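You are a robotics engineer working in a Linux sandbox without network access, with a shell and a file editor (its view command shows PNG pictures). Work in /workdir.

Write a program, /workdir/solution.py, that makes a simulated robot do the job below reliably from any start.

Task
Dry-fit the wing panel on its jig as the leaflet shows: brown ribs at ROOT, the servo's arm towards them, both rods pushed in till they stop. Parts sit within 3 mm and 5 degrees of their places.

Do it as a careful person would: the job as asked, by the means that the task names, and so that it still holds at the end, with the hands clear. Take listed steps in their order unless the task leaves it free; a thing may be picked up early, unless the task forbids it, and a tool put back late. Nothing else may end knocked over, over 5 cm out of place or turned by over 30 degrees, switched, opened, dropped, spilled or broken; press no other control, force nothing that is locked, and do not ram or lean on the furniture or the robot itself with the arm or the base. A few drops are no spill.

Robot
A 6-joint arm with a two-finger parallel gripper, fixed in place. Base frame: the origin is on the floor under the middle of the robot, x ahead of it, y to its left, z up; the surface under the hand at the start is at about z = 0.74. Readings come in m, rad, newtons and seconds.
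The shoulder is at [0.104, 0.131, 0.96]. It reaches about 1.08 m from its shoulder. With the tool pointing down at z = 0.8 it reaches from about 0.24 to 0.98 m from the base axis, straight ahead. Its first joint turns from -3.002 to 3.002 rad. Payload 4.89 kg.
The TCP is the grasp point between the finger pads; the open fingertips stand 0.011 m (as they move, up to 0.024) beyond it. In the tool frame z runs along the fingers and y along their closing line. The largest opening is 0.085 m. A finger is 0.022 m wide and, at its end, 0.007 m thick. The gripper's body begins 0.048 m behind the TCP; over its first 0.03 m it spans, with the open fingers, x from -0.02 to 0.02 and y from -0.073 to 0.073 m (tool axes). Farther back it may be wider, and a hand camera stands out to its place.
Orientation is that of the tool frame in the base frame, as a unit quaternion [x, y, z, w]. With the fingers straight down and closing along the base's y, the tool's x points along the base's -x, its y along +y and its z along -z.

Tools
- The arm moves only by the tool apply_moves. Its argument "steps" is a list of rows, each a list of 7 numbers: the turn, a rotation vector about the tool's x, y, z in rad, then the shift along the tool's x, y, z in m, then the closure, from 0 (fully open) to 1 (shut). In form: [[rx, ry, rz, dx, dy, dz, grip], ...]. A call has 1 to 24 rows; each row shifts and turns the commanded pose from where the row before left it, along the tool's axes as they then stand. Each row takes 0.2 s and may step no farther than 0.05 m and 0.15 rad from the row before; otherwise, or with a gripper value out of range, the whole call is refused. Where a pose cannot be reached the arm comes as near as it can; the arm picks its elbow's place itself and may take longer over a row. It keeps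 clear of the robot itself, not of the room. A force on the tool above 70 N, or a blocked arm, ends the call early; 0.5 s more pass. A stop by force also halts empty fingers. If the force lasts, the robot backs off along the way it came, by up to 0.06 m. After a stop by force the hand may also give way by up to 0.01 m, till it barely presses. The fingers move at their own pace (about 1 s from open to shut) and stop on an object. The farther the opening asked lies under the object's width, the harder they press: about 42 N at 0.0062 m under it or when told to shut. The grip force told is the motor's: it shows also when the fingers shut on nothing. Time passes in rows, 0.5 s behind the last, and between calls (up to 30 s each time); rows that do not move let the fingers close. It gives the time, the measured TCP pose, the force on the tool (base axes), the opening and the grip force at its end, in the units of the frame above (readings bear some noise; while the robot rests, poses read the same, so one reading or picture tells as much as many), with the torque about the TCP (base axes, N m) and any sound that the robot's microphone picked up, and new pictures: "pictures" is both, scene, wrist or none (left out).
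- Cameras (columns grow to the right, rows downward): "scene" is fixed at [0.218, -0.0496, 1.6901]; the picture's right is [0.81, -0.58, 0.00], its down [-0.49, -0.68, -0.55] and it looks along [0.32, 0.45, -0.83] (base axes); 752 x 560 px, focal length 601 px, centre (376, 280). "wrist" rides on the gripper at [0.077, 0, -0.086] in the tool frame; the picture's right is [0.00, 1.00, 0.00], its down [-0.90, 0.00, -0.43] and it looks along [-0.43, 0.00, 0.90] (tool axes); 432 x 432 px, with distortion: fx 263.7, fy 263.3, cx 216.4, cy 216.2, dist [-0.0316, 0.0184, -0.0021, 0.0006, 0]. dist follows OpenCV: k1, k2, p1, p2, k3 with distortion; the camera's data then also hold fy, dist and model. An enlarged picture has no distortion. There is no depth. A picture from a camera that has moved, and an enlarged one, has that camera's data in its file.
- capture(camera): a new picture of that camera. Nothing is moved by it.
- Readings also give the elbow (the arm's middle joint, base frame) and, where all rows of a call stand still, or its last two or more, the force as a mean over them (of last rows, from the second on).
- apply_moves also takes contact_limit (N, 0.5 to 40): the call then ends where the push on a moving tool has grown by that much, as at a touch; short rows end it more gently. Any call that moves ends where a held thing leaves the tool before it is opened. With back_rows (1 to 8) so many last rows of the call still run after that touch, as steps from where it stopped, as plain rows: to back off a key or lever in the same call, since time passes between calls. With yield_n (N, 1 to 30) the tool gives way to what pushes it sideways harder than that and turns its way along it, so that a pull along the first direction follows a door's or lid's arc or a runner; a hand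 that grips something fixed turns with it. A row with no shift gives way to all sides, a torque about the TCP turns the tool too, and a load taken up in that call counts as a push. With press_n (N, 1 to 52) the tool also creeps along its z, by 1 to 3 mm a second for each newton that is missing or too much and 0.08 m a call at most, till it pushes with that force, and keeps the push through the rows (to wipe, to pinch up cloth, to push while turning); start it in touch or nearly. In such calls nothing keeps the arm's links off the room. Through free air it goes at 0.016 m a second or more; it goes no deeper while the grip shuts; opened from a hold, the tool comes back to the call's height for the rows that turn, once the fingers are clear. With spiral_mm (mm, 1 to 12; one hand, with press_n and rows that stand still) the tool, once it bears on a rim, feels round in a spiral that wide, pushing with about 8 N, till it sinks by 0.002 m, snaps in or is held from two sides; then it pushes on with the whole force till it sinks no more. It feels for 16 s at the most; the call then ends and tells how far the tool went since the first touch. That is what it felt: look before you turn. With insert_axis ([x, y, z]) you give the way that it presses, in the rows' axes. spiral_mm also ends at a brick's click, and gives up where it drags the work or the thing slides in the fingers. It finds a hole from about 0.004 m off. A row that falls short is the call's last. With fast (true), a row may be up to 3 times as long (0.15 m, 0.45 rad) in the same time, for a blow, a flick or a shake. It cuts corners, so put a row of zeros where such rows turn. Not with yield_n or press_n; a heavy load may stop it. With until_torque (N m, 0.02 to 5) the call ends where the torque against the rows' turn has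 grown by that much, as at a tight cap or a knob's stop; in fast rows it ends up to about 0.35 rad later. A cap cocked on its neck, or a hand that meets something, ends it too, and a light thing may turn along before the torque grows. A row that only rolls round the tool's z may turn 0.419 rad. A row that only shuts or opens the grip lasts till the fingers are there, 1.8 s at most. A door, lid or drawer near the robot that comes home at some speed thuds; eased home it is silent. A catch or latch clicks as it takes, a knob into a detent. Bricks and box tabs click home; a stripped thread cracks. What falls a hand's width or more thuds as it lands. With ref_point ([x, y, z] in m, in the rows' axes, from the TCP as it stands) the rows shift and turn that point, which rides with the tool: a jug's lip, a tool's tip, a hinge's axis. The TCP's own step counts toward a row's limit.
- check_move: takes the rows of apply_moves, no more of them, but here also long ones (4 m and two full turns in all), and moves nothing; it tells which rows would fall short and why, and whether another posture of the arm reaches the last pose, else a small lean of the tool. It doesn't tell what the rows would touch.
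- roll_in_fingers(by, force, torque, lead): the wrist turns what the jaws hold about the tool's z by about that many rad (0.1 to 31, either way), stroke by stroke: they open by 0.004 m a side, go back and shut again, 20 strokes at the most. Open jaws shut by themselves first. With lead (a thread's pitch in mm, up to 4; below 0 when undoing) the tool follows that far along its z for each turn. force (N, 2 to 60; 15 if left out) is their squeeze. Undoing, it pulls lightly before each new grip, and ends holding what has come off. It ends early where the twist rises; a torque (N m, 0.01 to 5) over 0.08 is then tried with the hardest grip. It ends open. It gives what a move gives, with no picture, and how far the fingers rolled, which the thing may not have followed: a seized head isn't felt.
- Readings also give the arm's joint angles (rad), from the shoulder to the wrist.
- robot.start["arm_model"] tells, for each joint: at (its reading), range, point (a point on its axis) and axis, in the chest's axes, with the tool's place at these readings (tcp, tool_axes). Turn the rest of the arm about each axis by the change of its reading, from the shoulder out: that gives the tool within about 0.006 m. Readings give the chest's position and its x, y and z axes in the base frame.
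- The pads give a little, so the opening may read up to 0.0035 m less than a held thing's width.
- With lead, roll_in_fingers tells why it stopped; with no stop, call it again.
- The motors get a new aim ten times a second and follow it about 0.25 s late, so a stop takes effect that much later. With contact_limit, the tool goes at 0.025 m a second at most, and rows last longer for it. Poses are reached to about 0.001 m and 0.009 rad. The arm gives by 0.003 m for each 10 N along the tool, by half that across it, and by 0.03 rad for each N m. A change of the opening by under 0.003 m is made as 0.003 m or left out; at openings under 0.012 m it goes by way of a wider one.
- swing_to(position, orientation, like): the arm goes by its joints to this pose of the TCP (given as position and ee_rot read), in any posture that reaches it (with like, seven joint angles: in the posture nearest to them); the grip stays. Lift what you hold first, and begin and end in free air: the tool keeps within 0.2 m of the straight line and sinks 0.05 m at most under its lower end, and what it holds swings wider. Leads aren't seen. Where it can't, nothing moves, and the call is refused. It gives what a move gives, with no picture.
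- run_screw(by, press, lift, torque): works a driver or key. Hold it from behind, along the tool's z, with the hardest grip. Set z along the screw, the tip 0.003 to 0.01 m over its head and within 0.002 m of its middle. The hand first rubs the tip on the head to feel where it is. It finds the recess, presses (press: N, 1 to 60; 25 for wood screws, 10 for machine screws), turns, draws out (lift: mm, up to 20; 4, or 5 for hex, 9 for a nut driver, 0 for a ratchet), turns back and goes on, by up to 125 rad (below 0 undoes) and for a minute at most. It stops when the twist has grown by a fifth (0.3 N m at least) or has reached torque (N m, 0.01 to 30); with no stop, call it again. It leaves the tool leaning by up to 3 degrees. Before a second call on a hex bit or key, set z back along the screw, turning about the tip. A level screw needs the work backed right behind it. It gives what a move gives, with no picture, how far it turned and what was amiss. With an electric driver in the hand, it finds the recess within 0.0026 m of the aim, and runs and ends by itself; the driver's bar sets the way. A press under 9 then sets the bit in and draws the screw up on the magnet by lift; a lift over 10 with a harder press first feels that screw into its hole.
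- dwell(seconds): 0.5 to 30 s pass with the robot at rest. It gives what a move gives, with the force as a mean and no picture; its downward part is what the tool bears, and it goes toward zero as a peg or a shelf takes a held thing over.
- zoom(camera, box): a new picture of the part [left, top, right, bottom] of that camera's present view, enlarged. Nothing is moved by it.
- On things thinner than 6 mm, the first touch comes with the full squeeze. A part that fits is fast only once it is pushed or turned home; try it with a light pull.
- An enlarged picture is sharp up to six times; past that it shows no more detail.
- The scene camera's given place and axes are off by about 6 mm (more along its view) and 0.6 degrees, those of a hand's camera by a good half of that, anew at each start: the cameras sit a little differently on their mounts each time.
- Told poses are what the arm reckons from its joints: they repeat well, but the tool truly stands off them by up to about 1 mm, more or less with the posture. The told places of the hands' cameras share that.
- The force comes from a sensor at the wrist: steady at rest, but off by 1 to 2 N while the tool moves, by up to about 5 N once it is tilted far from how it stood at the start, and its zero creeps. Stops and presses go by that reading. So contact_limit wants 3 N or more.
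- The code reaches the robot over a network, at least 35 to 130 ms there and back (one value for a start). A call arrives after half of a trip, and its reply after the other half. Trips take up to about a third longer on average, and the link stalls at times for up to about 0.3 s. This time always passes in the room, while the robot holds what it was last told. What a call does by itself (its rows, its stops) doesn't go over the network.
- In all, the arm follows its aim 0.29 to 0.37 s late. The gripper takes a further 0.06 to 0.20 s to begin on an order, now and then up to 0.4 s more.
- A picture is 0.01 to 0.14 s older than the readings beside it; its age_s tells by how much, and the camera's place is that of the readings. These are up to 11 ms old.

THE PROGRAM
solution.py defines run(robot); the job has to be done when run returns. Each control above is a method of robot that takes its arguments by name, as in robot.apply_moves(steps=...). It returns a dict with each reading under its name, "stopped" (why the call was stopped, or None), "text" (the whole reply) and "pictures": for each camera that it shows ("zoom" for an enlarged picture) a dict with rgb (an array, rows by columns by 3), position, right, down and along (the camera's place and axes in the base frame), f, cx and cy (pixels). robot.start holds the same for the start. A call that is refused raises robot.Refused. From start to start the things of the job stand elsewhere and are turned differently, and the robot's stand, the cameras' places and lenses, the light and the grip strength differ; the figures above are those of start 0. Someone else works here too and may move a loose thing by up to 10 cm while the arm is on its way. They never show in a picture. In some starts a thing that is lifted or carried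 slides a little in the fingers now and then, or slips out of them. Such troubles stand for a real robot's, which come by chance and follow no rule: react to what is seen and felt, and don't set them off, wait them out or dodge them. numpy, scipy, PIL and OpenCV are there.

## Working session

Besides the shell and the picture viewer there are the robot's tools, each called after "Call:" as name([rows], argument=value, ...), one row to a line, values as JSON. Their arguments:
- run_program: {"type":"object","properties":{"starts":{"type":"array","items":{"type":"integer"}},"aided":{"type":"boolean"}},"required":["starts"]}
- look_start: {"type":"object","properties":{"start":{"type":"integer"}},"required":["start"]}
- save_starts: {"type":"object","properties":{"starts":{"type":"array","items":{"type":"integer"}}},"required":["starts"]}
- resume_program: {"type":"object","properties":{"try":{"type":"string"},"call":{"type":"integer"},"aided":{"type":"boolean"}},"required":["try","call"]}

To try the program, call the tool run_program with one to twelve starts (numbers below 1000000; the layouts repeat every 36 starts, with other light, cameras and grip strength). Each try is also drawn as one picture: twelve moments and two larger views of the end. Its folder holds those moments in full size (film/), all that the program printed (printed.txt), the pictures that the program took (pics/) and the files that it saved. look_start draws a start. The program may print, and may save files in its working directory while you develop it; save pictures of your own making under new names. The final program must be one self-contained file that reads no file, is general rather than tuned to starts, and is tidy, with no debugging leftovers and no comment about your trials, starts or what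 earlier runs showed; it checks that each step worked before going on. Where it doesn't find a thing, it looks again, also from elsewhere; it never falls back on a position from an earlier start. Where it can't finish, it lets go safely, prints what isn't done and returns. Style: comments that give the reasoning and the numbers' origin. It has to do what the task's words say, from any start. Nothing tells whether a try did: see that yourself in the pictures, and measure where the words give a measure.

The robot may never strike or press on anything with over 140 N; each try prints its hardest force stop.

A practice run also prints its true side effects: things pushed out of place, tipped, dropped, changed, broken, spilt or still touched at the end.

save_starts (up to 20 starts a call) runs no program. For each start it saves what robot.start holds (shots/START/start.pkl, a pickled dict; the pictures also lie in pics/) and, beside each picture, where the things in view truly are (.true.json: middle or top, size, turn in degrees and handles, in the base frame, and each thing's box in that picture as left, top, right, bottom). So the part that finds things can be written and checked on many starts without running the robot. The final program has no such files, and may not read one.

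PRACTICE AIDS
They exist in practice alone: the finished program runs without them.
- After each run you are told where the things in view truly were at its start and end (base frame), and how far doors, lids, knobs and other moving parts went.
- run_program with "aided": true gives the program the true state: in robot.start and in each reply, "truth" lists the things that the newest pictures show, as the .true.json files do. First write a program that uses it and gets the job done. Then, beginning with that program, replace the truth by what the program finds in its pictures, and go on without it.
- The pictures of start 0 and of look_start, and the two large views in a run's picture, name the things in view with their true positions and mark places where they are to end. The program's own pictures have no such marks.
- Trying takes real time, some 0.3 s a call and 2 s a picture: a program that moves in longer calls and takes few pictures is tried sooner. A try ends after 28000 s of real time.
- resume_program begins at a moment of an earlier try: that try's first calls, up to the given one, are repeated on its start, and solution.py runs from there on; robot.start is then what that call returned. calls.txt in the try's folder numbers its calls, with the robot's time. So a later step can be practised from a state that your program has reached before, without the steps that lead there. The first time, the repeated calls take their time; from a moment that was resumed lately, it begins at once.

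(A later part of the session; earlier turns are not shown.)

```bash
cd /workdir; cat src/40_search.py src/60_grip.py
```

```text
# ---------------------------------------------------------------------------------------------
# Finding things
# ---------------------------------------------------------------------------------------------

class Plan:
    """A view from above of the level z, between two corners, pieced together from pictures.
    Each spot is taken from the camera that stood most nearly over it."""

    def __init__(self, pictures, low, high, z, pitch):
        self.low, self.z, self.pitch = np.asarray(low, float), z, pitch
        x, y = np.meshgrid(*[np.arange(a, b, pitch) for a, b in zip(low, high)])
        self.points = points = np.dstack([x, y, np.full_like(x, z)])
        self.rgb, nearest = np.zeros(points.shape, np.float32), np.full(x.shape, np.inf)
        for picture in pictures:
            pixels = picture.project(points)
            away = np.linalg.norm(points - picture.eye, axis=2)
            better = ((pixels > -1) & (pixels < picture.limit + 3)).all(2) & (away < nearest)
            self.rgb[better], nearest[better] = picture.colours(pixels)[better], away[better]

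    def bars(self, image, length, width, count):
        """The best places (score, x, y, degrees) for a bar that is bright in the image and has
        darker ground on both sides and at both ends."""
        def blur(picture, along, across):
            return cv2.blur(picture, [2 * int(side / self.pitch / 2) + 1 for side in (along, across)])

        def beside(picture, distance, axis):
            return np.maximum(*[np.roll(picture, side * round(distance / self.pitch), axis)
                                for side in (-1, 1)])

        rim = min(2 + width / 12, 6)
        found, size = [], np.array(image.shape[::-1])
        # Half a step of the angle moves the bar's ends by a third of its width.
        steps = int(np.clip(180 / np.degrees(4 / 3 * min(width, 12) / length), 60, 180))
        for degrees in np.arange(steps) * 180 / steps:
            warp = cv2.getRotationMatrix2D((0, 0), degrees, 1)
            corners = np.array([(0, 0), size * (1, 0), size * (0, 1), size]) @ warp[:, :2].T
            warp[:, 2] = 20 - corners.min(0)
            turned = cv2.warpAffine(image, warp, (np.ptp(corners, axis=0) + 40).astype(int))
            core = blur(turned, 4 * rim, max(0.7 * width, width - 8))
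            ridge = core - beside(blur(turned, 4 * rim, rim), width / 2 + 1.5 * rim, 0)
            ends = beside(blur(np.maximum(ridge, 0), 2 * rim, 0), length / 2 + 3 * rim, 1)
            score = blur(ridge, length, 0) - 0.3 * ends
            for _ in range(count):
                _, best, _, (column, row) = cv2.minMaxLoc(score)
                spot = cv2.invertAffineTransform(warp) @ (column, row, 1)
                found.append((best, *(self.low + self.pitch * spot), degrees))
                half = (np.array([0.6 * length, width / 2 + 4]) / self.pitch).astype(int)
                cv2.rectangle(score, (column, row) - half, (column, row) + half, -1, cv2.FILLED)
        kept = []
        for bar in sorted(found, reverse=True):
            offsets = [carry(inverse(shift(*other[1:3]) @ turn("z", other[3])), (*bar[1:3], 0))
                       for other in kept]
            if all(abs(along) > 0.6 * length or abs(across) > width / 2 + 5 + abs(along) / 10
                   for along, across, _ in offsets):
                kept.append(bar)
            if len(kept) == count:
                break
        return kept


def spot_jig(pictures, low, high, z, pitch):
    """The jig's rough pose, but for its two ends: a white oblong of the board's size. Or None."""
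    plan = Plan(pictures, low, high, z, pitch)
    palest = plan.rgb.min(2)
    white = np.clip(palest / (np.percentile(palest, 99) + 1) / 0.3 - 1.3, 0, 1).astype(np.float32)
    score, x, y, degrees = plan.bars(white, BOARD[1], BOARD[0], 1)[0]
    return shift(x, y, z) @ turn("z", degrees - 90) if score > 0.45 else None


def fit_jig(pose, pictures, spread, bodies=(), mount_spread=(1e-3, 1e-4)):
    """Refines the jig's pose by its printed lines and its pegs. Gives the pose, the camera's
    mounting error and the share of the lines found. Both spreads are (mm, degrees)."""
    sigmas = np.repeat([spread[0], np.radians(spread[1]), mount_spread[0], np.radians(mount_spread[1])], 3)
    hand = pictures[0].owner
    mount = hand.mount_error

    def project(marks, change):
        return marks.picture.project(carry(pose @ from_vector(change[:6]), marks.points),
                                     marks.picture.told @ mount @ from_vector(change[6:]))

    change, evidence = np.zeros(12), Evidence()
    for reach, tries in ((np.clip(4 * spread[0], 3, 12), 6), (3, 0)):
        marks = [line_marks(p, pose @ from_vector(change[:6]), bodies, reach) for p in pictures]
        marks = [m for m in marks if m]
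        if marks:
            change, evidence = solve(marks, project, sigmas, change, tries)
            hand.mount_error = mount @ from_vector(change[6:])
    return pose @ from_vector(change[:6]), evidence.share


def colour_share(kind, pose, pictures, bodies=()):
    """How much of the part shows in its own colours, judged by the patch that does worst."""
    shares, seen_tints = [], []
    for points, colours in kind.patches(pose):
        tints = [p.tints(points)[seen] for p in pictures if (seen := p.sees(points, bodies)).any()]
        if tints:
            # The lamp's glare can bleach a patch in one view, so the best view counts for half.
            views = [likeness(view, colours).mean() for view in tints if 3 * len(view) > max(map(len, tints))]
            shares.append((likeness(np.concatenate(tints), colours).mean() + max(views)) / 2)
            seen_tints += tints
    if not shares:
        return 0.0
    if kind.name.endswith("rib"):
        # In shade a pale rib is as dark as a brown one, but it stays yellower: this mix of the
        # two hues is about 0 for pale wood and 0.15 for brown wood in any light.
        redness = np.median(np.concatenate(seen_tints) @ (1, 0.55, 0))
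        debug("redness", redness, np.median(np.concatenate(seen_tints), 0))
        if (redness > 0.075) != (kind.name == "brown rib"):
            return 0.5 * min(shares)
    return min(shares)


def novelty(part, pictures, known):
    """How much of the part shows in its colours where no known part would account for them.
    A known part's edges may pass for a new part at another height or on another side."""
    if any(other.place is None and other.covers(part) for other in known):
        return 0.0
    near = [other for other in known if np.linalg.norm(other.axis[:, None] - part.axis, axis=2).min() < 80]
    fresh = []
    for picture, (points, colours) in itertools.product(pictures, part.kind.patches(part.pose)):
        points = points[picture.sees(points)]
        if len(points):
            tints = picture.tints(points)
            alike = likeness(tints, colours)
            beyond = points + 100 * unit(points - picture.eye)
            for other in near:
                back = inverse(other.pose)
                behind = other.kind.solid.blocks(carry(back, beyond), carry(back, picture.eye), 1.5)
                alike *= 1 - behind * likeness(tints, other.kind.colours_at(other.pose))
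            fresh.extend(alike)
    return sum(fresh) / max(len(fresh), 1)


def best_match(kind, poses, pictures, spread, bodies=(), likely=bool):
    """The part as it shows in the pictures, fitted from whichever of the poses does best. Among
    those that do nearly as well, a likely one goes first."""
    matches = []
    for pose in poses:
        pose, evidence = fit(kind.solid, kind.paint, pose, pictures, spread, bodies)
        part = Part(kind, pose, evidence.share, colour_share(kind, pose, pictures, bodies), evidence.crossing)
        # A side with few edges would win by its share alone. In doubt, a part stands upright.
        matches.append((max(evidence.surplus, 1e-3 * part.edges) * part.colour * (1.15 if part.upright else 1), part))
    debug("match", kind.name, *["%.2f/%.2f/%d" % (m.edges, m.colour, e) for e, m in matches])
    matches.sort(key=lambda match: -match[0])
    return next((part for merit, part in matches if merit > 0.55 * matches[0][0] and likely(part)), matches[0][1])


def centred(part, pictures, bodies):
    """A long part's edges look the same when it is shifted along itself. This gives its pose,
    shifted by up to 50 mm to where its colours begin and end."""
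    solid = part.kind.solid
    if solid.size[0] < 100:
        return part.pose
    steps = int(solid.size[0] / 2)
    axis = carry(part.pose, solid.middle + np.outer(2 * np.arange(steps + 50) - steps - 49, (1, 0, 0)))
    votes = np.zeros(len(axis))
    for picture in pictures:
        votes += picture.sees(axis, bodies) * (likeness(picture.tints(axis), part.kind.colours_at(part.pose)) - 0.4)
    shifts = np.arange(-50, 51, 2)
    # The small charge on the shift keeps the pose where the pictures don't tell.
    merits = np.convolve(votes, np.ones(steps), "valid") - 0.08 * np.abs(shifts)
    return part.pose @ shift(shifts[merits.argmax()])


def identify(part, pictures, bodies, anyhow, likely):
    """The best match near the part's pose: on any of its sides, and either way round. With
    anyhow, it may also lean on something."""
    kind = part.kind
    match = best_match(kind, [part.pose], pictures, (2, 1.5, 3, 2, 1.5, 0.5 + 200 / kind.solid.size[0]), bodies)
    # White on white, a fitted part shows too little to tell its sides apart anew.
    rounds = 0 if part.let_in and match.sure else 3
    for round_ in range(rounds):
        last = match
        middle = Part(kind, centred(match, pictures, bodies))
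        poses = kind.laid(middle.ground, [np.eye(4), *kind.sides, *kind.leanings * anyhow])
        if anyhow:                      # what it rests on isn't known
            poses = [shift(*middle.middle - carry(pose, kind.solid.middle)) @ pose for pose in poses]
        spread = (4, 3, 5, 9, 4, 2) if anyhow and round_ == 0 else (3, 1.5, 3, 4, 2, 1)
        match = best_match(kind, [match.pose, *poses], pictures, spread, bodies, likely)
        if np.abs(match.corners - last.corners).max() < 2 or match.score < 0.05:
            break
    return best_match(kind, [match.pose], pictures, (2, 1, 1, 3, 1, 1), bodies)


def sightings(kind, upright, pictures, plan, clutter):
    """The kind's matches, upright or else on its sides, where the plan looks most like it."""
    lies = [np.eye(4)] if upright else kind.sides
    if not lies:
        return []
    size, colours = np.abs(lies[0][:2, :3]) @ kind.solid.size, kind.colours_at(lies[0])
    if kind.name == "servo":            # its red label sets it apart from all other dark things
        size, colours = ((18, 18), SERVO_LABEL) if upright else ((28, 16), SERVO_CASE)
    # The leaflet's drawings would pass for parts, and a piece of a rack for a black one.
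    allowed = plan.rgb.any(2) & ~clutter.at(clutter.paper, plan.points)
    if kind.name == "black rod" or colours is SERVO_CASE:
        allowed &= ~clutter.at(clutter.racks, plan.points)
    image = likeness(pictures[0].owner.tint(cv2.GaussianBlur(plan.rgb, (0, 0), 0.7)), colours) * allowed
    bars = plan.bars(image.astype(np.float32), *size, len(kind.places) + 3)
    spots = [shift(x, y, plan.z - 7) @ turn("z", degrees) for strength, x, y, degrees in bars if strength > 0.18]
    matches = []
    if kind.rod:                        # it hardly stands out from its cradle, whose edges do
        spots = [spot for spot in spots if not clutter.in_cradle(spot[:3, 3])
                 or abs(spot[:3, 0] @ clutter.cradle[:3, 1]) > 0.15]
        matches = [best_match(kind, [clutter.cradle @ shift(y=side * CRADLE_PITCH / 2)], pictures,
                              (4, 3, 0.3, 0.1, 0.1, 2)) for side in (-1, 1)]
    matches += [best_match(kind, kind.laid(spot, lies), pictures, (4, 3, 7, 3, 2, 1 + 150 / size[0]))
                for spot in spots]
    return [match for match in matches if not clutter.explains(match)]


# ---------------------------------------------------------------------------------------------
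# Choosing a grip
# ---------------------------------------------------------------------------------------------

@dataclass
class Grip:
    tool: np.ndarray                # the tool's pose in the part's axes while it holds it
    approach: np.ndarray            # the same before the fingers close, when it may lean sideways
    width: float
    cost: float
    balanced: bool                  # whether it is upright and over the part's centre of weight
    opening: float = None
    goal: np.ndarray = None

    @property
    def release(self):
        """The opening that lets the part go. Under 12 mm the fingers would open wider first."""
        return max(self.width + 5, 13)


def grips_on(part):
    """Every way to hold the part from above as it lies, the more natural the cheaper."""
    kind, solid = part.kind, part.kind.solid
    filling = solid.filling()
    # A small part also fits between the fingers lengthwise.
    for way in (0, 90) if solid.size[0] < 70 else (0,):
        bearing = inverse(part.squared) @ part.bearing @ turn("z", way)
        points = carry(inverse(bearing), np.vstack([solid.points, filling]))
        centre, origin = carry(inverse(bearing), [filling.mean(0), (0, 0, solid.middle[2])])[:, 0]
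        for station in np.add(kind.stations, origin):
            between = points[np.abs(points[:, 0] - station) < 11]
            if len(between):
                # Held off its centre of weight, a part that slides in the fingers also tips.
                yield from grips_at(part, bearing, station, between, abs(station - centre) / 12 + way / 45)


def grips_at(part, bearing, station, between, cost):
    """The grips at one station along the bearing, where the pads face the points between."""
    bottom, top = between[:, 2].min(), between[:, 2].max()
    rim = between[np.abs(between[:, 1] - between[:, 1].mean()) > 0.3 * np.ptp(between[:, 1]), 2].max(initial=bottom)
    if top > rim + 5:                   # an arm or a post may stand up between the fingers
        top = rim
    depths = part.kind.depths if part.upright else (min(top - bottom - 0.8, 20), (top - bottom) / 2)
    pitches = (0, -12, 12, -25, 25, -35, 35, -42, 42) + (-55, 55) * (not part.upright)
    # A thin part swings square to fingers that lean sideways; a wide one would stay askew.
    sides = (0, -5, 5, -9, 9) if np.ptp(between[:, 1]) < 8.5 else (0,)
    for (rank, depth), flip, pitch, side in itertools.product(enumerate(depths), (0, 180), pitches, sides):
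        held = between[between[:, 2] > top - depth - 1, 1]
        if np.ptp(held) < min(part.kind.solid.size) / 2:    # just the servo's arm, or a post
            continue
        # On a part that lies flat, the depth is that of the fingertips' lower corners.
        corner = 0 if part.upright else 11 * np.sin(np.radians(abs(pitch)))
        tips = bearing @ shift(station, (held.min() + held.max()) / 2, top - depth + corner)
        tool = turn("y", pitch) @ turn("z", flip) @ DOWN @ shift(z=-fingertip(np.ptp(held)))
        # The camera sees less of the part where it leans down towards it.
        tilt = abs(pitch) / (6 if (pitch < 0) == (flip == 0) else 10) + abs(side) / 2
        yield Grip(tips @ tool, tips @ turn("x", side) @ tool, np.ptp(held), cost + rank + tilt,
                   balanced=cost < 0.4 and not (tilt or rank))


def presses_on(part, gripper):
    """Poses at which the shut gripper's tips bear on the part's top, nearest to its middle first."""
    solid = part.kind.solid
    under_tips = np.array(list(itertools.product((-9, 0, 9), range(-6, 7, 2), np.arange(-30, 30, 0.5))))
    for station, way in itertools.product(sorted(part.kind.stations, key=abs)[:9], (0, 180, 90, 270)):
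        over = part.bearing @ shift(station) @ turn("z", way)
        inside = under_tips[solid.distance(carry(inverse(part.pose) @ over, under_tips)) < 0]
        if len(inside):
            pose = over @ shift(z=inside[:, 2].max()) @ DOWN @ shift(z=-fingertip(0))
            if gripper.clearance(carry(shift(z=4) @ inverse(pose) @ part.pose, solid.points), 3) > 1.5:
                yield pose


def crowding(bench, part, pose, gap):
    """A cost for the gripper at this pose: infinite if it would touch the table, the jig, a part
    or something tall, and growing as it comes near them or goes into a rack."""
    gripper = bench.hand.gripper(gap)
    points, back = carry(pose, gripper.points), inverse(pose)
    if points[:, 2].min() < bench.table - 0.6 or bench.clutter.hits(points):
        return np.inf
    room = 3.0
    for solid, place in [(JIG, bench.jig), *bench.bodies(points[points[:, 2] < pose[2, 3] + 50], but=part)]:
        room = min(solid.clearance(carry(inverse(place), points), room),
                   gripper.clearance(carry(back @ place, solid.points), room))
        if room < 0.4:
            return np.inf
    return 1.5 * (3 - room) + 0.4 * bench.clutter.rack_depth(points)


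def fingertips(pose, gap):
    return carry(pose, [(0, side * (gap / 2 + 3.5), fingertip(gap)) for side in (-1, 1)])


def wariness(part, pose, gap):
    """A cost for putting a finger where one stood when the part could not be taken."""
    tips = fingertips(pose, gap)[:, None]
    count = sum(np.linalg.norm(tips - bump, axis=2).min() < 25 for bump in part.bumps)
    return 4 * count if count < 3 else np.inf


def pinches(bench, part, pose, grip):
    """Whether the pads would shut on something else as well as the part."""
    others = np.vstack([carry(inverse(pose) @ place, solid.points) for solid, place in bench.around(part)])
    between = (np.abs(others[:, :2]) < (11, grip.width / 2 + 6)).all(1)
    return (others[between, 2] < fingertip(grip.width)).any()


def choose_grip(bench, part, goals=(), surcharge=lambda grip: 0):
    """The cheapest grip that is clear and in reach both where the part lies and at one of the
    goals (poses of the part; none means anywhere). None if there is no such grip."""
    lying, grips, best = part.squared, list(grips_on(part)), None
    for grip in grips:
        grip.cost += surcharge(grip)
    for grip in sorted(grips, key=lambda grip: grip.cost):
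        if grip.cost >= (best.cost if best else np.inf):
            break
        pose = lying @ grip.approach
        if not (reachable(pose) and reachable(shift(z=50) @ pose)):
            continue
        if pinches(bench, part, lying @ grip.tool, grip):
            continue
        grip.cost += abs(posture(pose)[1]) / 200 + wariness(part, pose, grip.width + 12)
        cost, grip.opening = min((crowding(bench, part, pose, gap) + (grip.width + 12 - gap) / 4, gap)
                                 for gap in (grip.width + 12, grip.release))
        if np.isfinite(cost) and goals:
            costs = [crowding(bench, part, goal @ grip.tool, grip.release) + abs(posture(goal @ grip.tool)[1]) / 200
                     if reachable(shift(z=70) @ goal @ grip.tool) else np.inf for goal in goals]
            cost, grip.goal = cost + min(costs), goals[np.argmin(costs)]
        grip.cost += cost
        if grip.cost < (best.cost if best else np.inf):
            best = grip
    return best
```

```bash
cd /workdir; cat src/50_bench.py
```

```text
# ---------------------------------------------------------------------------------------------
# The bench: where the jig, the parts and everything else stand
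# ---------------------------------------------------------------------------------------------

STATED_TABLE = 740
# The stretch of bench that belongs to this kit, and the same up to its front edge (jig's axes).
WORK_AREA = box((-270, 420), (-560, 490), (0, 0))
FRONT_AREA = box((-390, 290), (-560, 490), (0, 0))


def lean(pose, pivot, degrees):
    """The pose, leant towards the robot about the pivot, which brings far things into reach."""
    bearing = shift(*pivot) @ turn("z", np.degrees(np.arctan2(pivot[1], pivot[0])))
    return bearing @ turn("y", -degrees) @ inverse(bearing) @ pose


class Clutter:
    """Maps of what isn't part of the kit: racks, the leaflet, other people's things."""

    def __init__(self, plan, hand, jig):
        self.low, self.pitch, self.table = plan.low, plan.pitch, jig[2, 3] - BOARD[2]
        tints = hand.tint(cv2.GaussianBlur(plan.rgb, (0, 0), 1))
        self.bare = np.linalg.norm((tints - hand.table_tint)[..., :2], axis=2) < 0.14
        self.bare &= plan.rgb.any(2)
        self.wall = plan.points[0, self.bare.mean(0) > 0.1, 0].max()    # where the bench ends behind
        dark = (likeness(tints, FIXTURE) > 0.5) & plan.rgb.any(2)
        self.racks = self.filtered(self.filtered(dark, cv2.MORPH_OPEN, 11), cv2.MORPH_DILATE, 9) > 0
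        self.things = self.filtered(~self.bare & ~dark & plan.rgb.any(2), cv2.MORPH_CLOSE, 8)
        self.things[self.footprint(carry(jig, JIG.extremes), 12)] = 0
        # Leaflets are the only things behind the jig and the ribs' rack that fill a square of 60 mm.
        filled = cv2.blur(self.things.astype(np.float32), [int(60 / self.pitch)] * 2) > 0.8
        filled = self.filtered(filled & (plan.points[..., 0] > jig[0, 3] + 130), cv2.MORPH_DILATE, 60)
        self.leaflet = np.cumsum(filled & self.things, axis=1) > 0
        # Another job's leaflet may stand in line with ours at the map's edge, and hardly show.
        rim = np.abs(plan.points[..., 1] - plan.points[..., 1].mean()) > len(self.bare) * self.pitch / 2 - 30
        self.leaflet |= rim & (plan.points[..., 0] > jig[0, 3] + 200)
        self.paper = self.filtered(self.leaflet | (plan.points[..., 0] > self.wall), cv2.MORPH_DILATE, 14) > 0
        _, x, y, degrees = plan.bars(dark.astype(np.float32), *CRADLE, 1)[0]
        self.cradle = shift(x, y, self.table + CRADLE_SEAT) @ turn("z", degrees)
        self.heights = None

    def filtered(self, image, operation, width):
        return cv2.morphologyEx(image.astype(np.uint8), operation, np.ones([int(width / self.pitch)] * 2))

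    def footprint(self, corners, margin):
        outline = cv2.convexHull(((corners[:, :2] - self.low) / self.pitch).astype(np.int32))
        image = cv2.fillConvexPoly(np.zeros(self.bare.shape, np.uint8), outline, 1)
        return cv2.polylines(image, [outline], True, 1, int(2 * margin / self.pitch)) > 0

    def rate_heights(self, parts):
        """What is left besides the parts may be 70 mm high. A leaflet is 265 mm high and leans
        back by 0.6 mm for each mm of height. All get a margin of 10 mm."""
        for part in parts:
            self.things[self.footprint(part.corners, 8)] = 0
            if part.kind.name == "servo tray":                  # it hides the post that it rests on
                self.racks |= self.footprint(part.corners, 1)
        wedge = np.minimum(np.cumsum(self.leaflet, axis=1) * self.pitch / 0.6, 275)
        heights = np.where(self.leaflet, wedge, 70 * self.filtered(self.things, cv2.MORPH_OPEN, 16))
        self.heights = cv2.dilate(heights.astype(np.float32), np.ones([int(20 / self.pitch)] * 2))

    def at(self, image, points):
        cells = np.round((points[..., :2] - self.low) / self.pitch).astype(int)
        cells = np.clip(cells, 0, np.array(image.shape[::-1]) - 1)
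        return image[cells[..., 1], cells[..., 0]]

    def in_cradle(self, point):
        return (np.abs(carry(inverse(self.cradle), point)[:2]) < np.divide(CRADLE, 2)).all()

    def explains(self, part):
        """Whether a sighting may be just the edge of the leaflet or the wall or, for a rod, that
        of a rack. With its label hidden, the servo looks like any dark thing that stood there."""
        if self.at(self.paper, part.axis).mean() > 0.7 or part.middle[0] > self.wall - 60:
            return True
        if part.kind.name == "servo" and part.pose[2, 2] < 0.7:
            return self.at(self.racks | (self.things > 0), part.corners).mean() > 0.4
        return part.kind.rod and self.at(self.racks, part.axis).mean() > 0.8 and not self.in_cradle(part.middle)

    def hits(self, points):
        """Whether any of the points may touch something tall. Nothing is known of what stands
        more than 80 mm to the left and right of the map: it may be a wall."""
        half = len(self.bare) * self.pitch / 2
        beyond = (np.abs(points[:, 1] - self.low[1] - half) > half + 80) | (points[:, 0] > self.wall - 15)
        heights = np.where(beyond, np.inf, self.at(self.heights, points))
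        return ((heights > 0) & (points[:, 2] < self.table + heights)).any()

    def rack_depth(self, points):
        """How deep the points may go into a rack: with their pegs, racks are 18 mm high."""
        return (self.table + 19 - points[self.at(self.racks, points), 2]).max(initial=0)

    def rack_inroad(self, points):
        """How far the points reach sideways into a rack's plate, which is 8 mm thick or more."""
        inside = cv2.distanceTransform(self.racks.astype(np.uint8), cv2.DIST_L2, 3) * self.pitch
        return self.at(inside, points[points[:, 2] < self.table + 7]).max(initial=0)

    def tops(self, points):
        """How high whatever stands under each of the points may be: a part may have hidden a rack."""
        return self.table + np.maximum(18 * ~self.at(self.bare, points), self.at(self.heights, points))


class Bench:
    def __init__(self, hand):
        self.hand, self.parts = hand, []
        self.jig = self.clutter = None

    @property
    def table(self):
        return self.jig[2, 3] - BOARD[2]

    def bodies(self, near, but=None, margin=60):
        """The solids and poses of the parts that come within the margin of the points' box."""
        low, high = near.min(0) - margin, near.max(0) + margin
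        return [(part.kind.solid, part.pose) for part in self.parts if part is not but
                and (part.corners.max(0) > low).all() and (part.corners.min(0) < high).all()]

    def around(self, part):
        """What may hide or touch the part."""
        return [(JIG, self.jig), *self.bodies(part.corners, but=part)]

    # Getting about ---------------------------------------------------------------------------

    def go(self, target, level, load=np.empty((0, 3))):
        """Takes the hand to the target by a way at that level or higher on which neither the
        gripper nor its load (points in the tool's axes) meets anything tall."""
        hand = self.hand
        points = np.vstack([hand.gripper(hand.gap).points[::3], load])

        def clear(way):
            poses = [blend(start, end, share) for start, end in zip(way, way[1:-1])
                     for share in np.linspace(0, 1, 12)]
            inside = all(np.hypot(*pose[:2, 3]) > 300 and reachable(pose, 10) for pose in way[1:-2])
            return inside and not any(self.clutter.hits(carry(pose, points)) for pose in poses)

        ways = [hand.way(target, level + rise, retreat)
                for rise in (0, 50, 120, 250) for retreat in (0, 50, 100, 170)]
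        way = next(filter(clear, ways), None) if self.clutter else ways[0]
        if way is None:
            raise Mishap("there is no clear way for the arm")
        if len(load):                   # it may have slid in the fingers and hang lower
            stop = hand.move(*way[:-1]) or hand.move(target, stride=4, contact_limit=6)
        else:
            stop = hand.move(*way)
        if stop:
            debug("STOP", stop)
            raise Mishap("the arm was stopped on its way")

    def hover(self, pose):
        """Takes the empty hand to a pose from which to look, as near to this one as it reaches."""
        for _ in range(5):
            if not reachable(pose, 30):
                pose = lean(pose, (pose @ CAMERA)[:3, 3], 5)
        while not reachable(pose, 30) and np.hypot(*pose[:2, 3]) > 500:
            pose = shift(*-10 * unit(pose[:2, 3])) @ pose
        self.go(pose, STATED_TABLE + 120)

    # The jig ---------------------------------------------------------------------------------

    def find_jig(self):
        """Spots the jig in the scene camera, else in the wrist camera, and then makes sure of it
        from right above. The hand stays over the leaflet's height until the jig is known."""
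        hand, level = self.hand, STATED_TABLE + BOARD[2]
        above = shift(450, 0, STATED_TABLE + 340) @ DOWN
        for bearing in (None, 0, 25, -25, 50, -50):
            if bearing is not None:
                self.go(turn("z", bearing) @ above, above[2, 3])
            for picture in (hand.scene(), hand.picture()):
                rough = spot_jig([picture], (200, -900), (1100, 900), level, 4)
                if rough is None:
                    continue
                self.go(shift(*rough[:2, 3] - (30, 0), above[2, 3]) @ DOWN, above[2, 3])
                view = hand.picture()
                rough = spot_jig([view], rough[:2, 3] - 260, rough[:2, 3] + 260, level, 2)
                if rough is None:
                    continue
                views = [view, *[hand.enlarged((x, 140), 216) for x in (130, 302)]]
                rough = fit(BARE_BOARD, None, rough, views, (5, 5, 5, 0.5, 0.5, 1.5))[0]
                # The spars' lines lie off centre, which tells ROOT from TIP.
                self.jig, score = max((fit_jig(rough @ turn("z", way), views, (1, 0.2))
                                       for way in (0, 180)), key=lambda found: found[1])
                debug("jig", to_vector(self.jig), score)
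                if score > 0.4:
                    return views
        raise Trouble("the jig is nowhere to be seen")

    def calibrate(self, views):
        """Finds how the camera truly sits on the hand, and the jig to a tenth of a millimetre,
        from views of the jig with the hand turned and tilted."""
        hand = self.hand
        # The turns grow by degrees, so that the error never shows as a jump from one printed
        # line to the next, which is only 3.7 mm away.
        for x, y, z, yaw, pitch in ((-10, 0, 170, 0, 0), (-10, 0, 130, 12, 10), (-10, 0, 110, 35, 22),
                                    (0, -20, 100, 90, 0), (0, -40, 100, 90, -25), (-20, 0, 100, -20, -20),
                                    (0, 30, 100, -90, -20), (0, 0, 110, -90, 20)):
            self.hover(self.jig @ shift(x, y, z) @ turn("z", yaw) @ turn("y", pitch) @ DOWN)
            views += [hand.picture(), hand.enlarged((216, 130), 216)]
            self.jig, score = fit_jig(self.jig, views, (2, 0.4), mount_spread=(2, 0.4))
        debug("calibrate", to_vector(self.jig), score, to_vector(hand.mount_error) * [1, 1, 1, 1e3, 1e3, 1e3])
        if score < 0.4:
            raise Trouble("the jig's lines don't agree between the views")
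        spots = carry(self.jig, [(x, y, 0) for x in range(-60, 61, 20) for y in range(-132, 133, 44)])
        ring = carry(self.jig, [(x, y, -BOARD[2]) for x in (-180, -150, -120, 125) for y in range(-160, 161, 20)])
        # The first view shows the jig with the table round it, and sets the brightness. Its white
        # may be overexposed, so the hue comes from wherever the jig isn't.
        whites = np.concatenate([view.samples(spots) for view in views])
        hue = np.median(unit(whites[whites.max(1) < 245]), 0)
        hand.white = hue * (np.median(views[0].samples(spots), 0) / hue).max()
        hand.table_tint = hand.tint(np.median(views[0].samples(ring), 0))
        debug("white", hand.white, np.median(views[0].samples(spots), 0), hand.table_tint)

    # The parts -------------------------------------------------------------------------------

    def overfly(self, area):
        """Pictures that cover the area (corners in the jig's axes), mostly twice over."""
        hand, pictures = self.hand, []
        first, last = np.clip([area[:, 1].min() + 50, area[:, 1].max() - 80], -510, 410)
        rows = np.linspace(first, last, max(2, 1 + int(np.ceil((last - first) / 150))))
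        if carry(inverse(self.jig), hand.aim[:3, 3])[1] > rows.mean():
            rows = rows[::-1]
        hand.open_to(FULL_GAP)
        for y in rows:
            # From this height the picture's two upper quarters cover 650 by 300 mm of bench.
            # Beside the leaflet there is less bench to cover.
            x = np.clip(area[:, 0].mean() + 10, -80, np.interp(y, (-150, 300), (85, 20)))
            self.hover(self.jig @ shift(x, y - 50, 325) @ turn("z", -90) @ DOWN)
            pictures += [hand.enlarged((x, 108), 216) for x in (108, 324)]
        return pictures

    def plan(self, pictures, area, height):
        corners = carry(self.jig, area)
        return Plan(pictures, corners.min(0)[:2], corners.max(0)[:2], self.table + height, 1.25)

    def survey(self, wanted):
        """Maps the bench and finds the wanted parts, which stand on the table or in racks."""
        pictures = self.overfly(WORK_AREA)
        plan = self.plan(pictures, WORK_AREA, 16)
        clutter = Clutter(plan, self.hand, self.jig)
        missing = collections.Counter(wanted)
        # Most parts stand upright; those that aren't found so are looked for on their sides.
        for upright in (True, False):
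            matches = [match for kind in +missing for match in sightings(kind, upright, pictures, plan, clutter)]
            for match in sorted(matches, key=lambda match: -match.score):
                taken = any(match.covers(part) or part.covers(match) for part in self.parts)
                if match.sure and missing[match.kind] and not taken:
                    missing[match.kind] -= 1
                    self.parts.append(match)
        clutter.rate_heights(self.parts)
        self.clutter = clutter
        debug_plan(plan, clutter)

    def find(self, kind, gone=None):
        """Finds one more part of the kind: first near where one has gone missing, then anywhere,
        then from elsewhere. It may lie on the table, on the jig or on what is fitted there."""
        # A white strip on the white jig doesn't show in a plan, but its edges still fit where it
        # is likely to be: in its place, or under the spot where it went missing.
        areas, likely = [WORK_AREA, FRONT_AREA], [self.jig @ place for place in kind.places]
        if gone:
            beside = [Part(kind, shift(*across * gone.bearing[:3, 1]) @ gone.pose) for across in (0, -12, 12)]
            likely += [shift(z=-self.fall(part)) @ part.pose for part in beside]
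            x, y, _ = carry(inverse(self.jig), gone.middle)
            reach = 130 + kind.solid.size[0] / 2
            near = box((x - reach, x + reach), (y - reach, y + reach), (0, 0))
            areas.insert(0, np.clip(near, FRONT_AREA[0], WORK_AREA[-1]))
        for area in areas:
            pictures = self.overfly(area)
            plans = [self.plan(pictures, area, height) for height in (8, 26, 46)]
            matches = [match for plan, upright in itertools.product(plans, (True, False))
                       for match in sightings(kind, upright, pictures, plan, self.clutter)]
            matches += [best_match(kind, [pose], pictures, (5, 5, 4, 3, 1, 2)) for pose in likely]
            # From afar even a faint match is worth a close look, unless a known part explains it.
            promise = {match: match.edges * min(match.colour, novelty(match, pictures, self.parts))
                       for match in matches}
            matches = sorted((match for match in matches if promise[match] > 0.04), key=promise.get, reverse=True)
            distinct = [match for k, match in enumerate(matches) if all(
                np.linalg.norm(match.middle - better.middle) > 6 for better in matches[:k])]
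            for part in distinct[:6]:
                debug("try", part.middle, part.edges, part.colour, promise[part] / part.edges)
                if self.confirm(part):
                    self.parts.append(part)
                    return part
        raise Lost(f"no further {kind.name} is to be seen")

    def vantage(self, target, bearing, slant):
        """A hand pose whose camera sees the target, slanting by so many degrees along the bearing:
        the nearest and most upright one that is in reach and clear of everything."""
        gripper = self.hand.gripper(FULL_GAP).points
        for distance, degrees in itertools.product((210, 260, 320, 380), range(0, 46, 5)):
            eye = shift(*target) @ turn("z", bearing) @ turn("y", -slant) @ shift(z=distance)
            pose = shift(*eye[:3, 3]) @ turn("z", bearing) @ DOWN @ shift(*-CAMERA[:3, 3])
            pose = lean(pose, target, degrees)
            points = carry(pose, gripper)
            if (reachable(pose, 25) and np.hypot(*pose[:2, 3]) > 300 and points[:, 2].min() > self.table + 75
                    and not self.clutter.hits(points - (0, 0, 15))):
                return distance + 3 * degrees, pose
        return np.inf, None

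    def inspect(self, part):
        """Close pictures of the part, taken across its length at two slants."""
        hand, options = self.hand, []
        for side in (-90, 90):
            costs, poses = zip(*[self.vantage(part.middle, heading(part.bearing) + side, slant)
                                 for slant in (28, -6)])
            if np.isfinite(sum(costs)):
                options.append((sum(costs) + 0.2 * abs(posture(poses[0])[1]), poses))
        pictures = []
        for pose in min(options, key=lambda option: option[0])[1] if options else ():
            self.go(pose, self.table + 110)
            if hand.gap < FULL_GAP - 2:
                hand.open_to(FULL_GAP)
            pictures += self.close_ups(part)
        return pictures

    def close_ups(self, part):
        """Enlarged pictures that between them show the whole part."""
        corners = carry(inverse(self.hand.pose @ CAMERA), part.corners)
        pixels = PICTURE_SIZE / 2 + FOCAL_LENGTH * corners[:, :2] / corners[:, 2:]
        low, high = np.clip([pixels.min(0) - 22, pixels.max(0) + 22], 0, PICTURE_SIZE)
        count = 1 + int(high[0] - low[0] > 260)
        size = max((high[0] - low[0]) / count, high[1] - low[1], PICTURE_SIZE / 5)
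        return [self.hand.enlarged((x, (low[1] + high[1]) / 2), size)
                for x in np.linspace(low[0], high[0], 2 * count + 1)[1::2]]

    def confirm(self, part):
        """Looks closely at a part and settles its pose, its side and which way round it lies.
        Returns whether it is there. One that has fallen, or been knocked, may lean on something."""
        new, floated = part not in self.parts, False
        for _ in range(4):
            pictures, before = self.inspect(part), part.middle
            if not pictures:
                return False
            match = identify(part, pictures, self.around(part), anyhow=new or part.snags > 0,
                             likely=lambda guess: not self.sunk(guess) and self.fall(guess, part) < 3)
            if part.kind.rod:
                match = self.at_rest(match, pictures, self.around(part))
            # The edge of a board or a sheet may pass for a long part, but it has no ends.
            if new: debug("novelty", novelty(match, pictures, self.parts))
            if (not match.sure or match.ends < 0.1 or self.sunk(match) or self.clutter.explains(match)
                    or new and novelty(match, pictures, self.parts) < 0.3):
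                debug("refused", match.middle, match.edges, match.colour, match.ends)
                return False
            part.pose, part.edges, part.colour = match.pose, match.edges, match.colour
            if np.linalg.norm(part.middle - before) > 8 and not floated:
                continue
            # With nothing to hold it up there, it is looked at again lower down. After that,
            # only a very good match is believed.
            fall = self.fall(part)
            if fall < 3 or floated:
                if floated: debug("floated", fall, part.edges)
                return fall < 3 or part.edges > 0.45
            part.pose, floated = shift(z=-fall) @ part.pose, True
        return False

    def fall(self, part, but=None):
        """How far the part could sink before something but that one held up both of its halves."""
        solid, falls = part.kind.solid, []
        for side in (-1, 1):
            def half(points):
                return points[side * (points[:, 0] - solid.middle[0]) > -0.1 * solid.size[0]]

            points = carry(part.pose, half(solid.points))
            most = (points[:, 2] - self.clutter.tops(points)).min() - 4 * self.clutter.in_cradle(part.middle)
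            others = [(JIG, self.jig), *self.bodies(points, but or part, margin=most + 2)]
            rims = np.vstack([carry(pose, other.points) for other, pose in others])
            depth = 0
            # Its edges may come down on something, or its faces on something's edges.
            while (depth < most and solid.clearance(half(carry(inverse(part.pose), rims + (0, 0, depth))), 1) >= 1
                   and all(other.clearance(carry(inverse(pose), points - (0, 0, depth)), 1) >= 1 for other, pose in others)):
                depth += 1
            falls.append(depth)
        return max(falls)

    def at_rest(self, rod, pictures, bodies):
        """A rod's shading hides its outline, and a band of it may pass for the whole rod at
        another height. So it is also fitted as lying level on the table or in the cradle."""
        rest = self.table + CRADLE_SEAT * self.clutter.in_cradle(rod.middle)
        if rod.middle[2] > rest + 18:
            return rod
        level = shift(*rod.middle[:2], rest) @ turn("z", heading(rod.bearing))
        resting = best_match(rod.kind, [level @ shift(y=y) for y in (-3, 0, 3)], pictures,
                             (2, 1, 0.1, 0.1, 0.05, 1), bodies)
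        debug("rest", rod.middle, rod.score, resting.middle, resting.score)
        return resting if resting.score > 0.7 * rod.score else rod

    def sunk(self, part):
        """Whether a sighting puts the part into the table or the jig's board."""
        points = carry(inverse(self.jig), part.vertices)
        over_board = (np.abs(points[:, :2]) < np.divide(BOARD[:2], 2) - 3).all(1)
        return points[:, 2].min() < -BOARD[2] - 4 or (points[over_board, 2] < -3).sum() > 1

    def vacant(self, points, but):
        """Whether the table is bare at the points, with no part but that one within 8 mm."""
        on_map = self.clutter.at(self.clutter.bare, points) | (points[:, 0] < self.clutter.low[0] + 30)
        return on_map.mean() > 0.97 and all(
            np.hypot(*(carry(pose, solid.points)[:, None] - points)[..., :2].T).min() > 8
            for solid, pose in self.bodies(points, but))

    def off_jig(self, part, margin):
        """Whether the part lies that far outside the board, seen from above."""
        return (np.abs(carry(inverse(self.jig), part.axis)[:, :2]) > np.divide(BOARD[:2], 2) + margin).any(1).all()

    def on_bare_table(self, part, but=None):
        return np.abs(part.ground[2, 3] - self.table) < 4 and self.vacant(part.axis, but or part)

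    def free_spots(self, part):
        """Ground frames on bare table in front of the jig, with room for the part and the fingers."""
        half = part.kind.solid.size[0] / 2 + 15
        patch = np.array([(x, y, 0) for x in np.linspace(-half, half, 30) for y in range(-40, 41, 8)])
        for y, x in itertools.product((0, -80, 80, -160, 160, -240, 240), (-165, -195, -220)):
            ground = self.jig @ shift(x, y, -BOARD[2]) @ turn("z", 90)
            if self.vacant(carry(ground, patch), but=part):
                yield ground
```

```bash
cd /workdir; sed -n 1,330p src/70_job.py
```

```text
# ---------------------------------------------------------------------------------------------
# The job
# ---------------------------------------------------------------------------------------------

ROD_START = 96      # a rod's nose stands 8 mm before the first rib when it is this far out
ROD_LEFT = 27       # the fingers stand 4 mm before the jig's end stops when it is this far out
SHUT = 1.5          # the thinnest part reads as 4 mm between the fingers, and nothing as under 1 mm


class Job:
    def __init__(self, robot):
        self.hand = Hand(robot)
        self.bench = Bench(self.hand)
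        self.steps = [(kind, place) for kind in make_kit() for place in kind.places]
        self.part = self.grip = None    # what the hand holds, and how
        self.held = None                # that part's pose in the tool's axes, as last seen
        self.last = None                # the part last worked on
        self.in_doubt = False           # whether fitted parts may have been upset
        self.missed = set()             # the kinds for which a search has been in vain
        self.mishaps = set()

    # Taking and carrying ---------------------------------------------------------------------

    def take(self, part, grip):
        """Grips and lifts the part. Returns whether it lies between the pads as planned."""
        hand, bench, kind = self.hand, self.bench, part.kind
        debug("plan", to_vector(part.squared @ grip.approach @ inverse(DOWN)) * [1, 1, 1, 57, 57, 57], grip.cost, grip.opening, grip.width)
        hand.open_to(grip.opening)
        # A last look from just above, in case someone has moved it meanwhile.
        bench.go(shift(z=45) @ part.squared @ grip.approach, bench.table + 110)
        match = best_match(kind, [part.pose], [hand.picture()], (0.5, 0.7, 0.4, 1, 0.2, 0.3), bench.around(part))
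        debug("hover", to_vector(inverse(part.pose) @ match.pose) * [1, 1, 1, 57, 57, 57])
        if match.edges < 0.4 * part.edges and match.colour < 0.6 * part.colour:
            raise self.snag(part, part.squared @ grip.approach, f"the {kind.name} is no longer where it was")
        part.pose = match.pose
        pose = part.squared @ grip.approach
        over = part.corners[:, 2].max() + 10 + fingertip(grip.opening) - pose[2, 3]
        stop = (hand.move(shift(z=min(over, 45)) @ pose, stride=5, contact_limit=5)
                or hand.move(pose, stride=1.5, contact_limit=4))
        if stop and hand.pose[2, 3] > pose[2, 3] + 1.5:
            raise self.snag(part, pose, f"the fingers met something on their way down to the {kind.name}")
        if hand.force[2] > 3:
            hand.move(shift(z=1) @ hand.aim)
        picture = hand.picture()
        hand.open_to(0)
        debug("grip", stop and "stop", hand.gap, grip.width, hand.reading["grip_force"], hand.force, (picture.hand - pose)[:3, 3])
        # The pads centre the part and square it up; its length, height and slope stay as they were.
        off = to_vector(inverse(pose) @ picture.hand)
        if hand.gap < SHUT:
            hand.open_to(grip.opening)
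            part.snags += 1             # this counts twice
            raise self.snag(part, pose, f"the fingers shut on nothing at the {kind.name}")
        self.part, self.grip = part, grip
        self.held = inverse(grip.tool @ from_vector(off * (1, 0, 1, 0, 1, 0)))
        as_planned, grip.width = abs(hand.gap - grip.width) < 3, hand.gap
        if hand.move(shift(z=20) @ hand.aim, stride=3, contact_limit=10):
            self.check_hold()
            self.let_go()
            raise self.snag(part, pose, f"the {kind.name} is stuck")
        part.snags, part.bumps = 0, []
        return as_planned

    def snag(self, part, pose, what):
        """Notes that the part could not be taken at this pose of the tool."""
        part.snags += 1
        part.bumps.append(fingertips(pose, self.hand.gap))
        return Mishap(what)

    def check_hold(self):
        hand, part = self.hand, self.part
        part.pose = hand.pose @ self.held
        if hand.gap < SHUT:
            part.edges, self.part, self.in_doubt = 0, None, True
            raise Mishap(f"the {part.kind.name} is not between the fingers")
        if abs(hand.gap - self.grip.width) > 3:
            self.grip.width, self.in_doubt = hand.gap, True
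            raise Mishap(f"the {part.kind.name} has turned between the fingers")

    def carry_to(self, pose):
        """Takes the held part to the pose, 12 mm over the highest thing near its way."""
        hand, bench, solid = self.hand, self.bench, self.part.kind.solid
        tools = (hand.aim, pose @ inverse(self.held))
        load = carry(self.held, solid.points[::3])
        hanging = max(-(np.vstack([load, hand.gripper(hand.gap).points]) @ tool[2, :3]).min() for tool in tools)
        ends = np.array([(*tool[:2, 3], bench.table) for tool in tools])
        near = bench.bodies(ends, but=self.part, margin=np.linalg.norm(load, axis=1).max() + 25)
        # The cradle and the tray's post are lower than a spar on the jig.
        top = max([bench.jig[2, 3] + 14, *[carry(at, body.extremes)[:, 2].max() for body, at in near]])
        try:
            bench.go(tools[1], top + 12 + hanging, load)
        finally:
            self.check_hold()

    def sight(self, slides=(), margin=1):
        """Measures how the part sits in the fingers. It may have slid down by one of the slides
        (mm), if that explains the picture better by the margin (a factor)."""
        hand, kind = self.hand, self.part.kind
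        self.check_hold()
        # This square shows the part from the fingers to 100 mm before them.
        picture = hand.enlarged((216, 170), 220)
        pose = picture.hand @ self.held
        match = best_match(kind, [pose], [picture], (0.6, 0.2, 0.3, 0.3, 0.3, 0.2))
        slid = [best_match(kind, [shift(z=-slide) @ pose], [picture], (1, 0.2, 1.2, 0.5, 1, 0.2)) for slide in slides]
        best = max([match, *slid], key=lambda other: other.edges * (margin if other is match else 1))
        debug("held", to_vector(inverse(pose) @ best.pose) * [1, 1, 1, 57, 57, 57], match.edges, *[m.edges for m in slid])
        debug_truth(hand, Part(kind, pose), best)
        if best is not match: debug("SLID", (best.pose - pose)[2, 3])
        self.held = inverse(picture.hand) @ best.pose

    def offsets(self, goal):
        """How the held part stands off the goal (a pose in the jig's axes): the move in the base
        frame that would take it there, and how far its corners are off along the jig's axes."""
        bench, part = self.bench, self.part
        self.check_hold()
        picture = self.hand.picture()
        part.pose = picture.hand @ self.held
        # The arm's reckoning is off by up to 1 mm, so the jig is fitted anew in the same picture.
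        jig, score = fit_jig(bench.jig, [picture], (0.25, 0.04), bench.bodies(carry(bench.jig, JIG.extremes)))
        misses = carry(inverse(jig), part.corners) - carry(goal, part.kind.solid.extremes)
        debug("   jig", to_vector(inverse(bench.jig) @ jig)[:3], score, "miss", misses.mean(0), np.ptp(misses, axis=0) / 2)
        return jig @ goal @ inverse(part.pose), misses

    def line_up(self, goal, leeway, retreat):
        """Brings the held part to within leeway of the goal. The arm ignores shifts under 1 mm
        and turns under half a degree, so it goes away (by retreat) and comes back. Each turn
        lands up to 0.3 degrees off, so the tool isn't turned again once its heading is good."""
        hand = self.hand
        for attempt in range(8):
            if np.linalg.norm(hand.force) > 8:                  # tilted, the sensor is off by 5 N
                hand.move(shift(z=15) @ hand.aim, stride=3, contact_limit=10)
                self.in_doubt = True
                raise Mishap(f"something is in the way of the {self.part.kind.name}")
            correction, misses = self.offsets(goal)
            allowed = np.multiply(leeway, 1 + attempt / 8)
            if (np.abs(misses) < allowed).all():
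                return
            target = blend(hand.aim, correction @ hand.aim, 1 if attempt == 0 else 0.7)
            away = retreat @ target @ turn("z", 1.5)
            if (np.ptp(misses, axis=0) < 1.3 * allowed).all():
                share = 0.9 if np.abs(misses.mean(0)).max() > 1 else 0.6
                target = shift(*-share * self.bench.jig[:3, :3] @ misses.mean(0)) @ hand.aim
                away = retreat @ target
            hand.move(away, target, stride=6)

    def let_go(self):
        hand = self.hand
        self.part.pose = hand.pose @ self.held
        hand.open_to(self.grip.release)
        self.part = None
        hand.move(shift(z=45) @ hand.aim, stride=8)

    # Laying a part ready ---------------------------------------------------------------------

    def parking(self, lies):
        """A pose over bare table for the held part, in the first of the lies that the hand can give it."""
        hand, bench, kind = self.hand, self.bench, self.part.kind
        grounds = list(itertools.islice(bench.free_spots(self.part), 6))
        ways = (0, 180) if kind.solid.size[0] > 70 else (0, 90, 180, 270)
        for lie, ground in itertools.product(lies, grounds):
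            tools = []
            for way in ways:
                tool = kind.laid(ground @ turn("z", way), [lie])[0] @ inverse(self.held)
                rise = bench.table + 0.5 - carry(tool, hand.gripper(hand.gap).points)[:, 2].min()
                tool = shift(z=max(rise, 0)) @ tool
                # Leant back by over 45 degrees, the wrist would come down on the table's edge.
                if (rise < 9 and reachable(tool) and tool[0, 2] < 0.7
                        and np.isfinite(crowding(bench, self.part, tool, hand.gap))):
                    tools.append(tool)
            if tools:
                return min(tools, key=lambda tool: abs(posture(tool)[1])) @ self.held
        raise Mishap(f"there is no bare table on which to lay the {kind.name}")

    def park(self, *lies):
        """Lowers the held part onto bare table until it, or the fingertips, touch. Failing the
        lies, it goes down as it hangs under a hand that points straight down."""
        hanging = Part(self.part.kind, DOWN @ self.held)
        askew = frame((inverse(hanging.bearing) @ hanging.pose)[:3, :3])
        self.carry_to(shift(z=22) @ self.parking([*lies, hanging.lie, askew]))
        self.hand.move(shift(z=-34) @ self.hand.aim, stride=1.5, contact_limit=4)
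        self.check_hold()

    def stand_up(self):
        """Rights a thin part that is held flat, by its edges. The hand tips up until the part
        stands on its foot on the lower pad and leans by 24 degrees: more than it takes to topple
        a spar (16), and less than it takes to slide. The fingers open a little, it falls towards
        the palm, and they shut on its faces."""
        hand, bench, solid = self.hand, self.bench, self.part.kind.solid
        # The hand tips towards the robot, in front of the jig. Its wrist then hangs 180 mm
        # under the TCP, and has to clear the wing.
        spot = carry(bench.jig, (-150, 0, 250))
        outward = shift(*spot) @ turn("z", np.degrees(np.arctan2(spot[1], spot[0])))
        rolled = DOWN @ turn("z", -90 if self.held[1, 2] > 0 else 90)
        self.carry_to(outward @ rolled @ self.held)
        stop = hand.move(outward @ turn("y", 114) @ rolled)
        if not stop:
            hand.open_to(self.grip.width + 4)
            hand.open_to(0)
        debug("topple", stop, hand.gap)
        toppled = hand.gap < solid.size[1] + 2
        if toppled:
            station = carry(inverse(self.held), (0, 0, 0))[0]
            foot = shift(z=fingertip(solid.size[1]) - 3.2)
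            self.held = foot @ turn("z", 180 * (self.held[0, 0] > 0)) @ inverse(DOWN) @ shift(-station)
        self.grip.width = hand.gap
        hand.move(outward @ rolled)
        self.check_hold()
        self.park()
        if toppled:
            # Its foot is 3 mm inside the fingertips: it drops that far, and is squared up again.
            hand.open_to(self.grip.release)
            hand.open_to(0)

    def press_along(self, start, way, then=np.zeros(3)):
        """Feels down for a touch near the start, and goes along the way, pressing with 4 N. Then it
        goes a little farther without pressing, and rises. Returns the way that it went pressing."""
        hand = self.hand
        self.bench.go(shift(z=15) @ start, self.bench.table + 110)
        if not hand.move(shift(z=-4) @ start, stride=1, contact_limit=3):
            raise Mishap("the fingertips found nothing to press on")
        debug("touch", (hand.pose - start)[2, 3], hand.force)
        touch = hand.aim
        stop = hand.move(touch, shift(*way) @ touch, stride=max(0.9, np.linalg.norm(way) / 20), press_n=4, contact_limit=12)
        debug("pressed", stop, hand.force, (hand.pose - touch)[:3, 3])
        end = hand.aim = hand.pose
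        hand.move(shift(*then) @ end, shift(*then + (0, 0, 45)) @ end, stride=8)
        return (end - touch)[:3, 3] * (1, 1, 0)

    def roll_over(self, part):
        """Tips a long part that lies on the table onto its next side. An edge strip is too wide to
        topple between the fingers, and a hand that turned it would have one finger under it. So
        one pad presses on its top, near the edge, and draws that forward until the part falls
        over. Returns whether there was room for that."""
        hand, bench, solid = self.hand, self.bench, part.kind.solid
        # In these axes it has to roll towards +y. Upside down, its high back has to come first.
        lying = inverse(part.ground) @ part.pose
        forward = lying[1, 2] < 0 if lying[2, 2] > -0.5 else lying[1, 1] > 0
        ground = shift(z=bench.table - part.ground[2, 3]) @ part.ground @ turn("z", 0 if forward else 180)
        section = carry(inverse(ground) @ part.pose, solid.corners)[:, 1:]
        section[:, 1] -= section[:, 1].min()
        top = section[:, 1].max()
        # The pad's edge is rounded: it bears 2 mm farther out than its face.
        edge, gap = section[section[:, 1] > top - 2.8, 0].max() - 5.5, 45
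        start = min([ground @ shift(0, edge - gap / 2, top) @ turn("z", way) @ DOWN @ shift(z=-fingertip(gap))
                     for way in (0, 180)], key=lambda pose: abs(posture(pose)[1]))
        ahead = ground[:3, 1]
        rolled = Part(part.kind, shift(*12 * ahead) @ part.pose)
        debug("roll", edge, top)
        if not (bench.on_bare_table(part) and bench.on_bare_table(rolled, but=part) and all(
                reachable(pose) and crowding(bench, part, pose, gap) < 3
                for pose in (start, shift(*20 * ahead - (0, 0, top - 2)) @ start))):
            return False
        hand.open_to(gap)
        self.press_along(start, (top + 2) * ahead, then=4 * ahead)
        part.pose = shift(*-6 * ahead) @ rolled.pose
        return True

    def drag(self, part):
        """Presses the shut fingertips on the part's top and draws it to where the fingers can get
        round it or, failing that, as far as it will slide. The pads grip it better than the bench."""
        hand, bench = self.hand, self.bench
        # Raised a little, its points are clear of what it rests on.
        points = carry(part.pose, part.kind.solid.points) + (0, 0, 1.5)
        plumb = [grip for grip in grips_on(part) if (part.squared @ grip.approach)[:3, 2] @ part.bearing[:3, 2] < -0.999]
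        presses = list(filter(reachable, presses_on(part, hand.gripper(0))))

        def slides(way):
            passed = np.vstack([points + share * way for share in np.linspace(0.1, 1, 10)])
            return (passed[:, 0].min() > bench.clutter.low[0] - 60 and not bench.clutter.hits(passed)
                    and bench.clutter.rack_inroad(passed) < bench.clutter.rack_inroad(points) + 2
                    and all(solid.clearance(carry(inverse(pose), passed), 1) > 0
                            for solid, pose in [(JIG, bench.jig), *bench.bodies(passed, but=part)]))

        def cost(way):
            poses = [(shift(*way) @ part.squared @ grip.tool, grip) for grip in plumb[::2]]
            costs = [grip.cost + crowding(bench, part, pose, grip.width + 12) + wariness(part, pose, grip.width + 12)
                     for pose, grip in poses if not pinches(bench, part, pose, grip)]
            return min([*np.add(costs, np.linalg.norm(way) / 20), 100 - np.linalg.norm(way)])

        # It is hemmed in along the jig's axes, or along its own.
        bearings = np.add.outer([heading(bench.jig), heading(part.bearing)], (0, 90, 180, 270)).ravel()
        ways = [carry(turn("z", degrees), (length, 0, 0)) for length in (10, 22, 45, 90) for degrees in bearings]
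        for way, press in itertools.product(sorted(filter(slides, ways), key=cost), presses):
            if all(np.isfinite(crowding(bench, part, shift(*share * way) @ press, 0)) for share in (0, 0.5, 1)):
                debug("drag", way, cost(way))
                hand.open_to(0)
                part.pose = shift(*self.press_along(press, way)) @ part.pose
                return
        part.snags += 2
        raise Mishap(f"there is no room for the fingers round the {part.kind.name}")

    def lay_aside(self, part, in_the_way):
        """Lays aside one of the other loose parts that are in the way. Returns whether it did, or
        found that one of them is gone."""
        bench = self.bench
        for other in bench.parts:
            if other is not part and other.place is None and other.snags < 4 and in_the_way(other):
                if not bench.confirm(other):
                    bench.parts.remove(other)
                    return True
                if choose_grip(bench, other):
                    debug("aside", other.kind.name)
                    self.lay_ready(other)
                    return True
        return False

    def make_room(self, part):
        """Lays aside a part that stands within a finger's room (14 mm), or else drags the part clear."""
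        points = carry(part.pose, part.kind.solid.points)
        if not self.lay_aside(part, lambda other: other.kind.solid.clearance(carry(inverse(other.pose), points), 14) < 14):
            self.drag(part)

    def lay_ready(self, part):
        """Takes one step towards having the part upright, with room for the fingers."""
        kind = part.kind
        thin, small = kind.solid.size[1] < 5, kind.solid.size[0] < 70
        flat = thin and abs(part.pose[2, 1]) > 0.98
        if not (flat or small or part.upright) and self.roll_over(part):
            return

        def pitched(held):
            """The lies that the hand can give it by leaning along the pads, most upright first."""
            lies = [frame((turn("y", degrees) @ DOWN @ held)[:3, :3]) for degrees in range(-60, 61, 6)]
            return sorted(lies, key=lambda lie: -lie[2, 2])

        def surcharge(grip):
            if small:       # let go within 50 degrees of upright, it falls on its foot
                return max(np.degrees(np.arccos(min(pitched(inverse(grip.tool))[0][2, 2], 1))) - 50, 0) / 2
            return 50 * (flat and not grip.balanced)

        grip = choose_grip(self.bench, part, surcharge=surcharge)
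```

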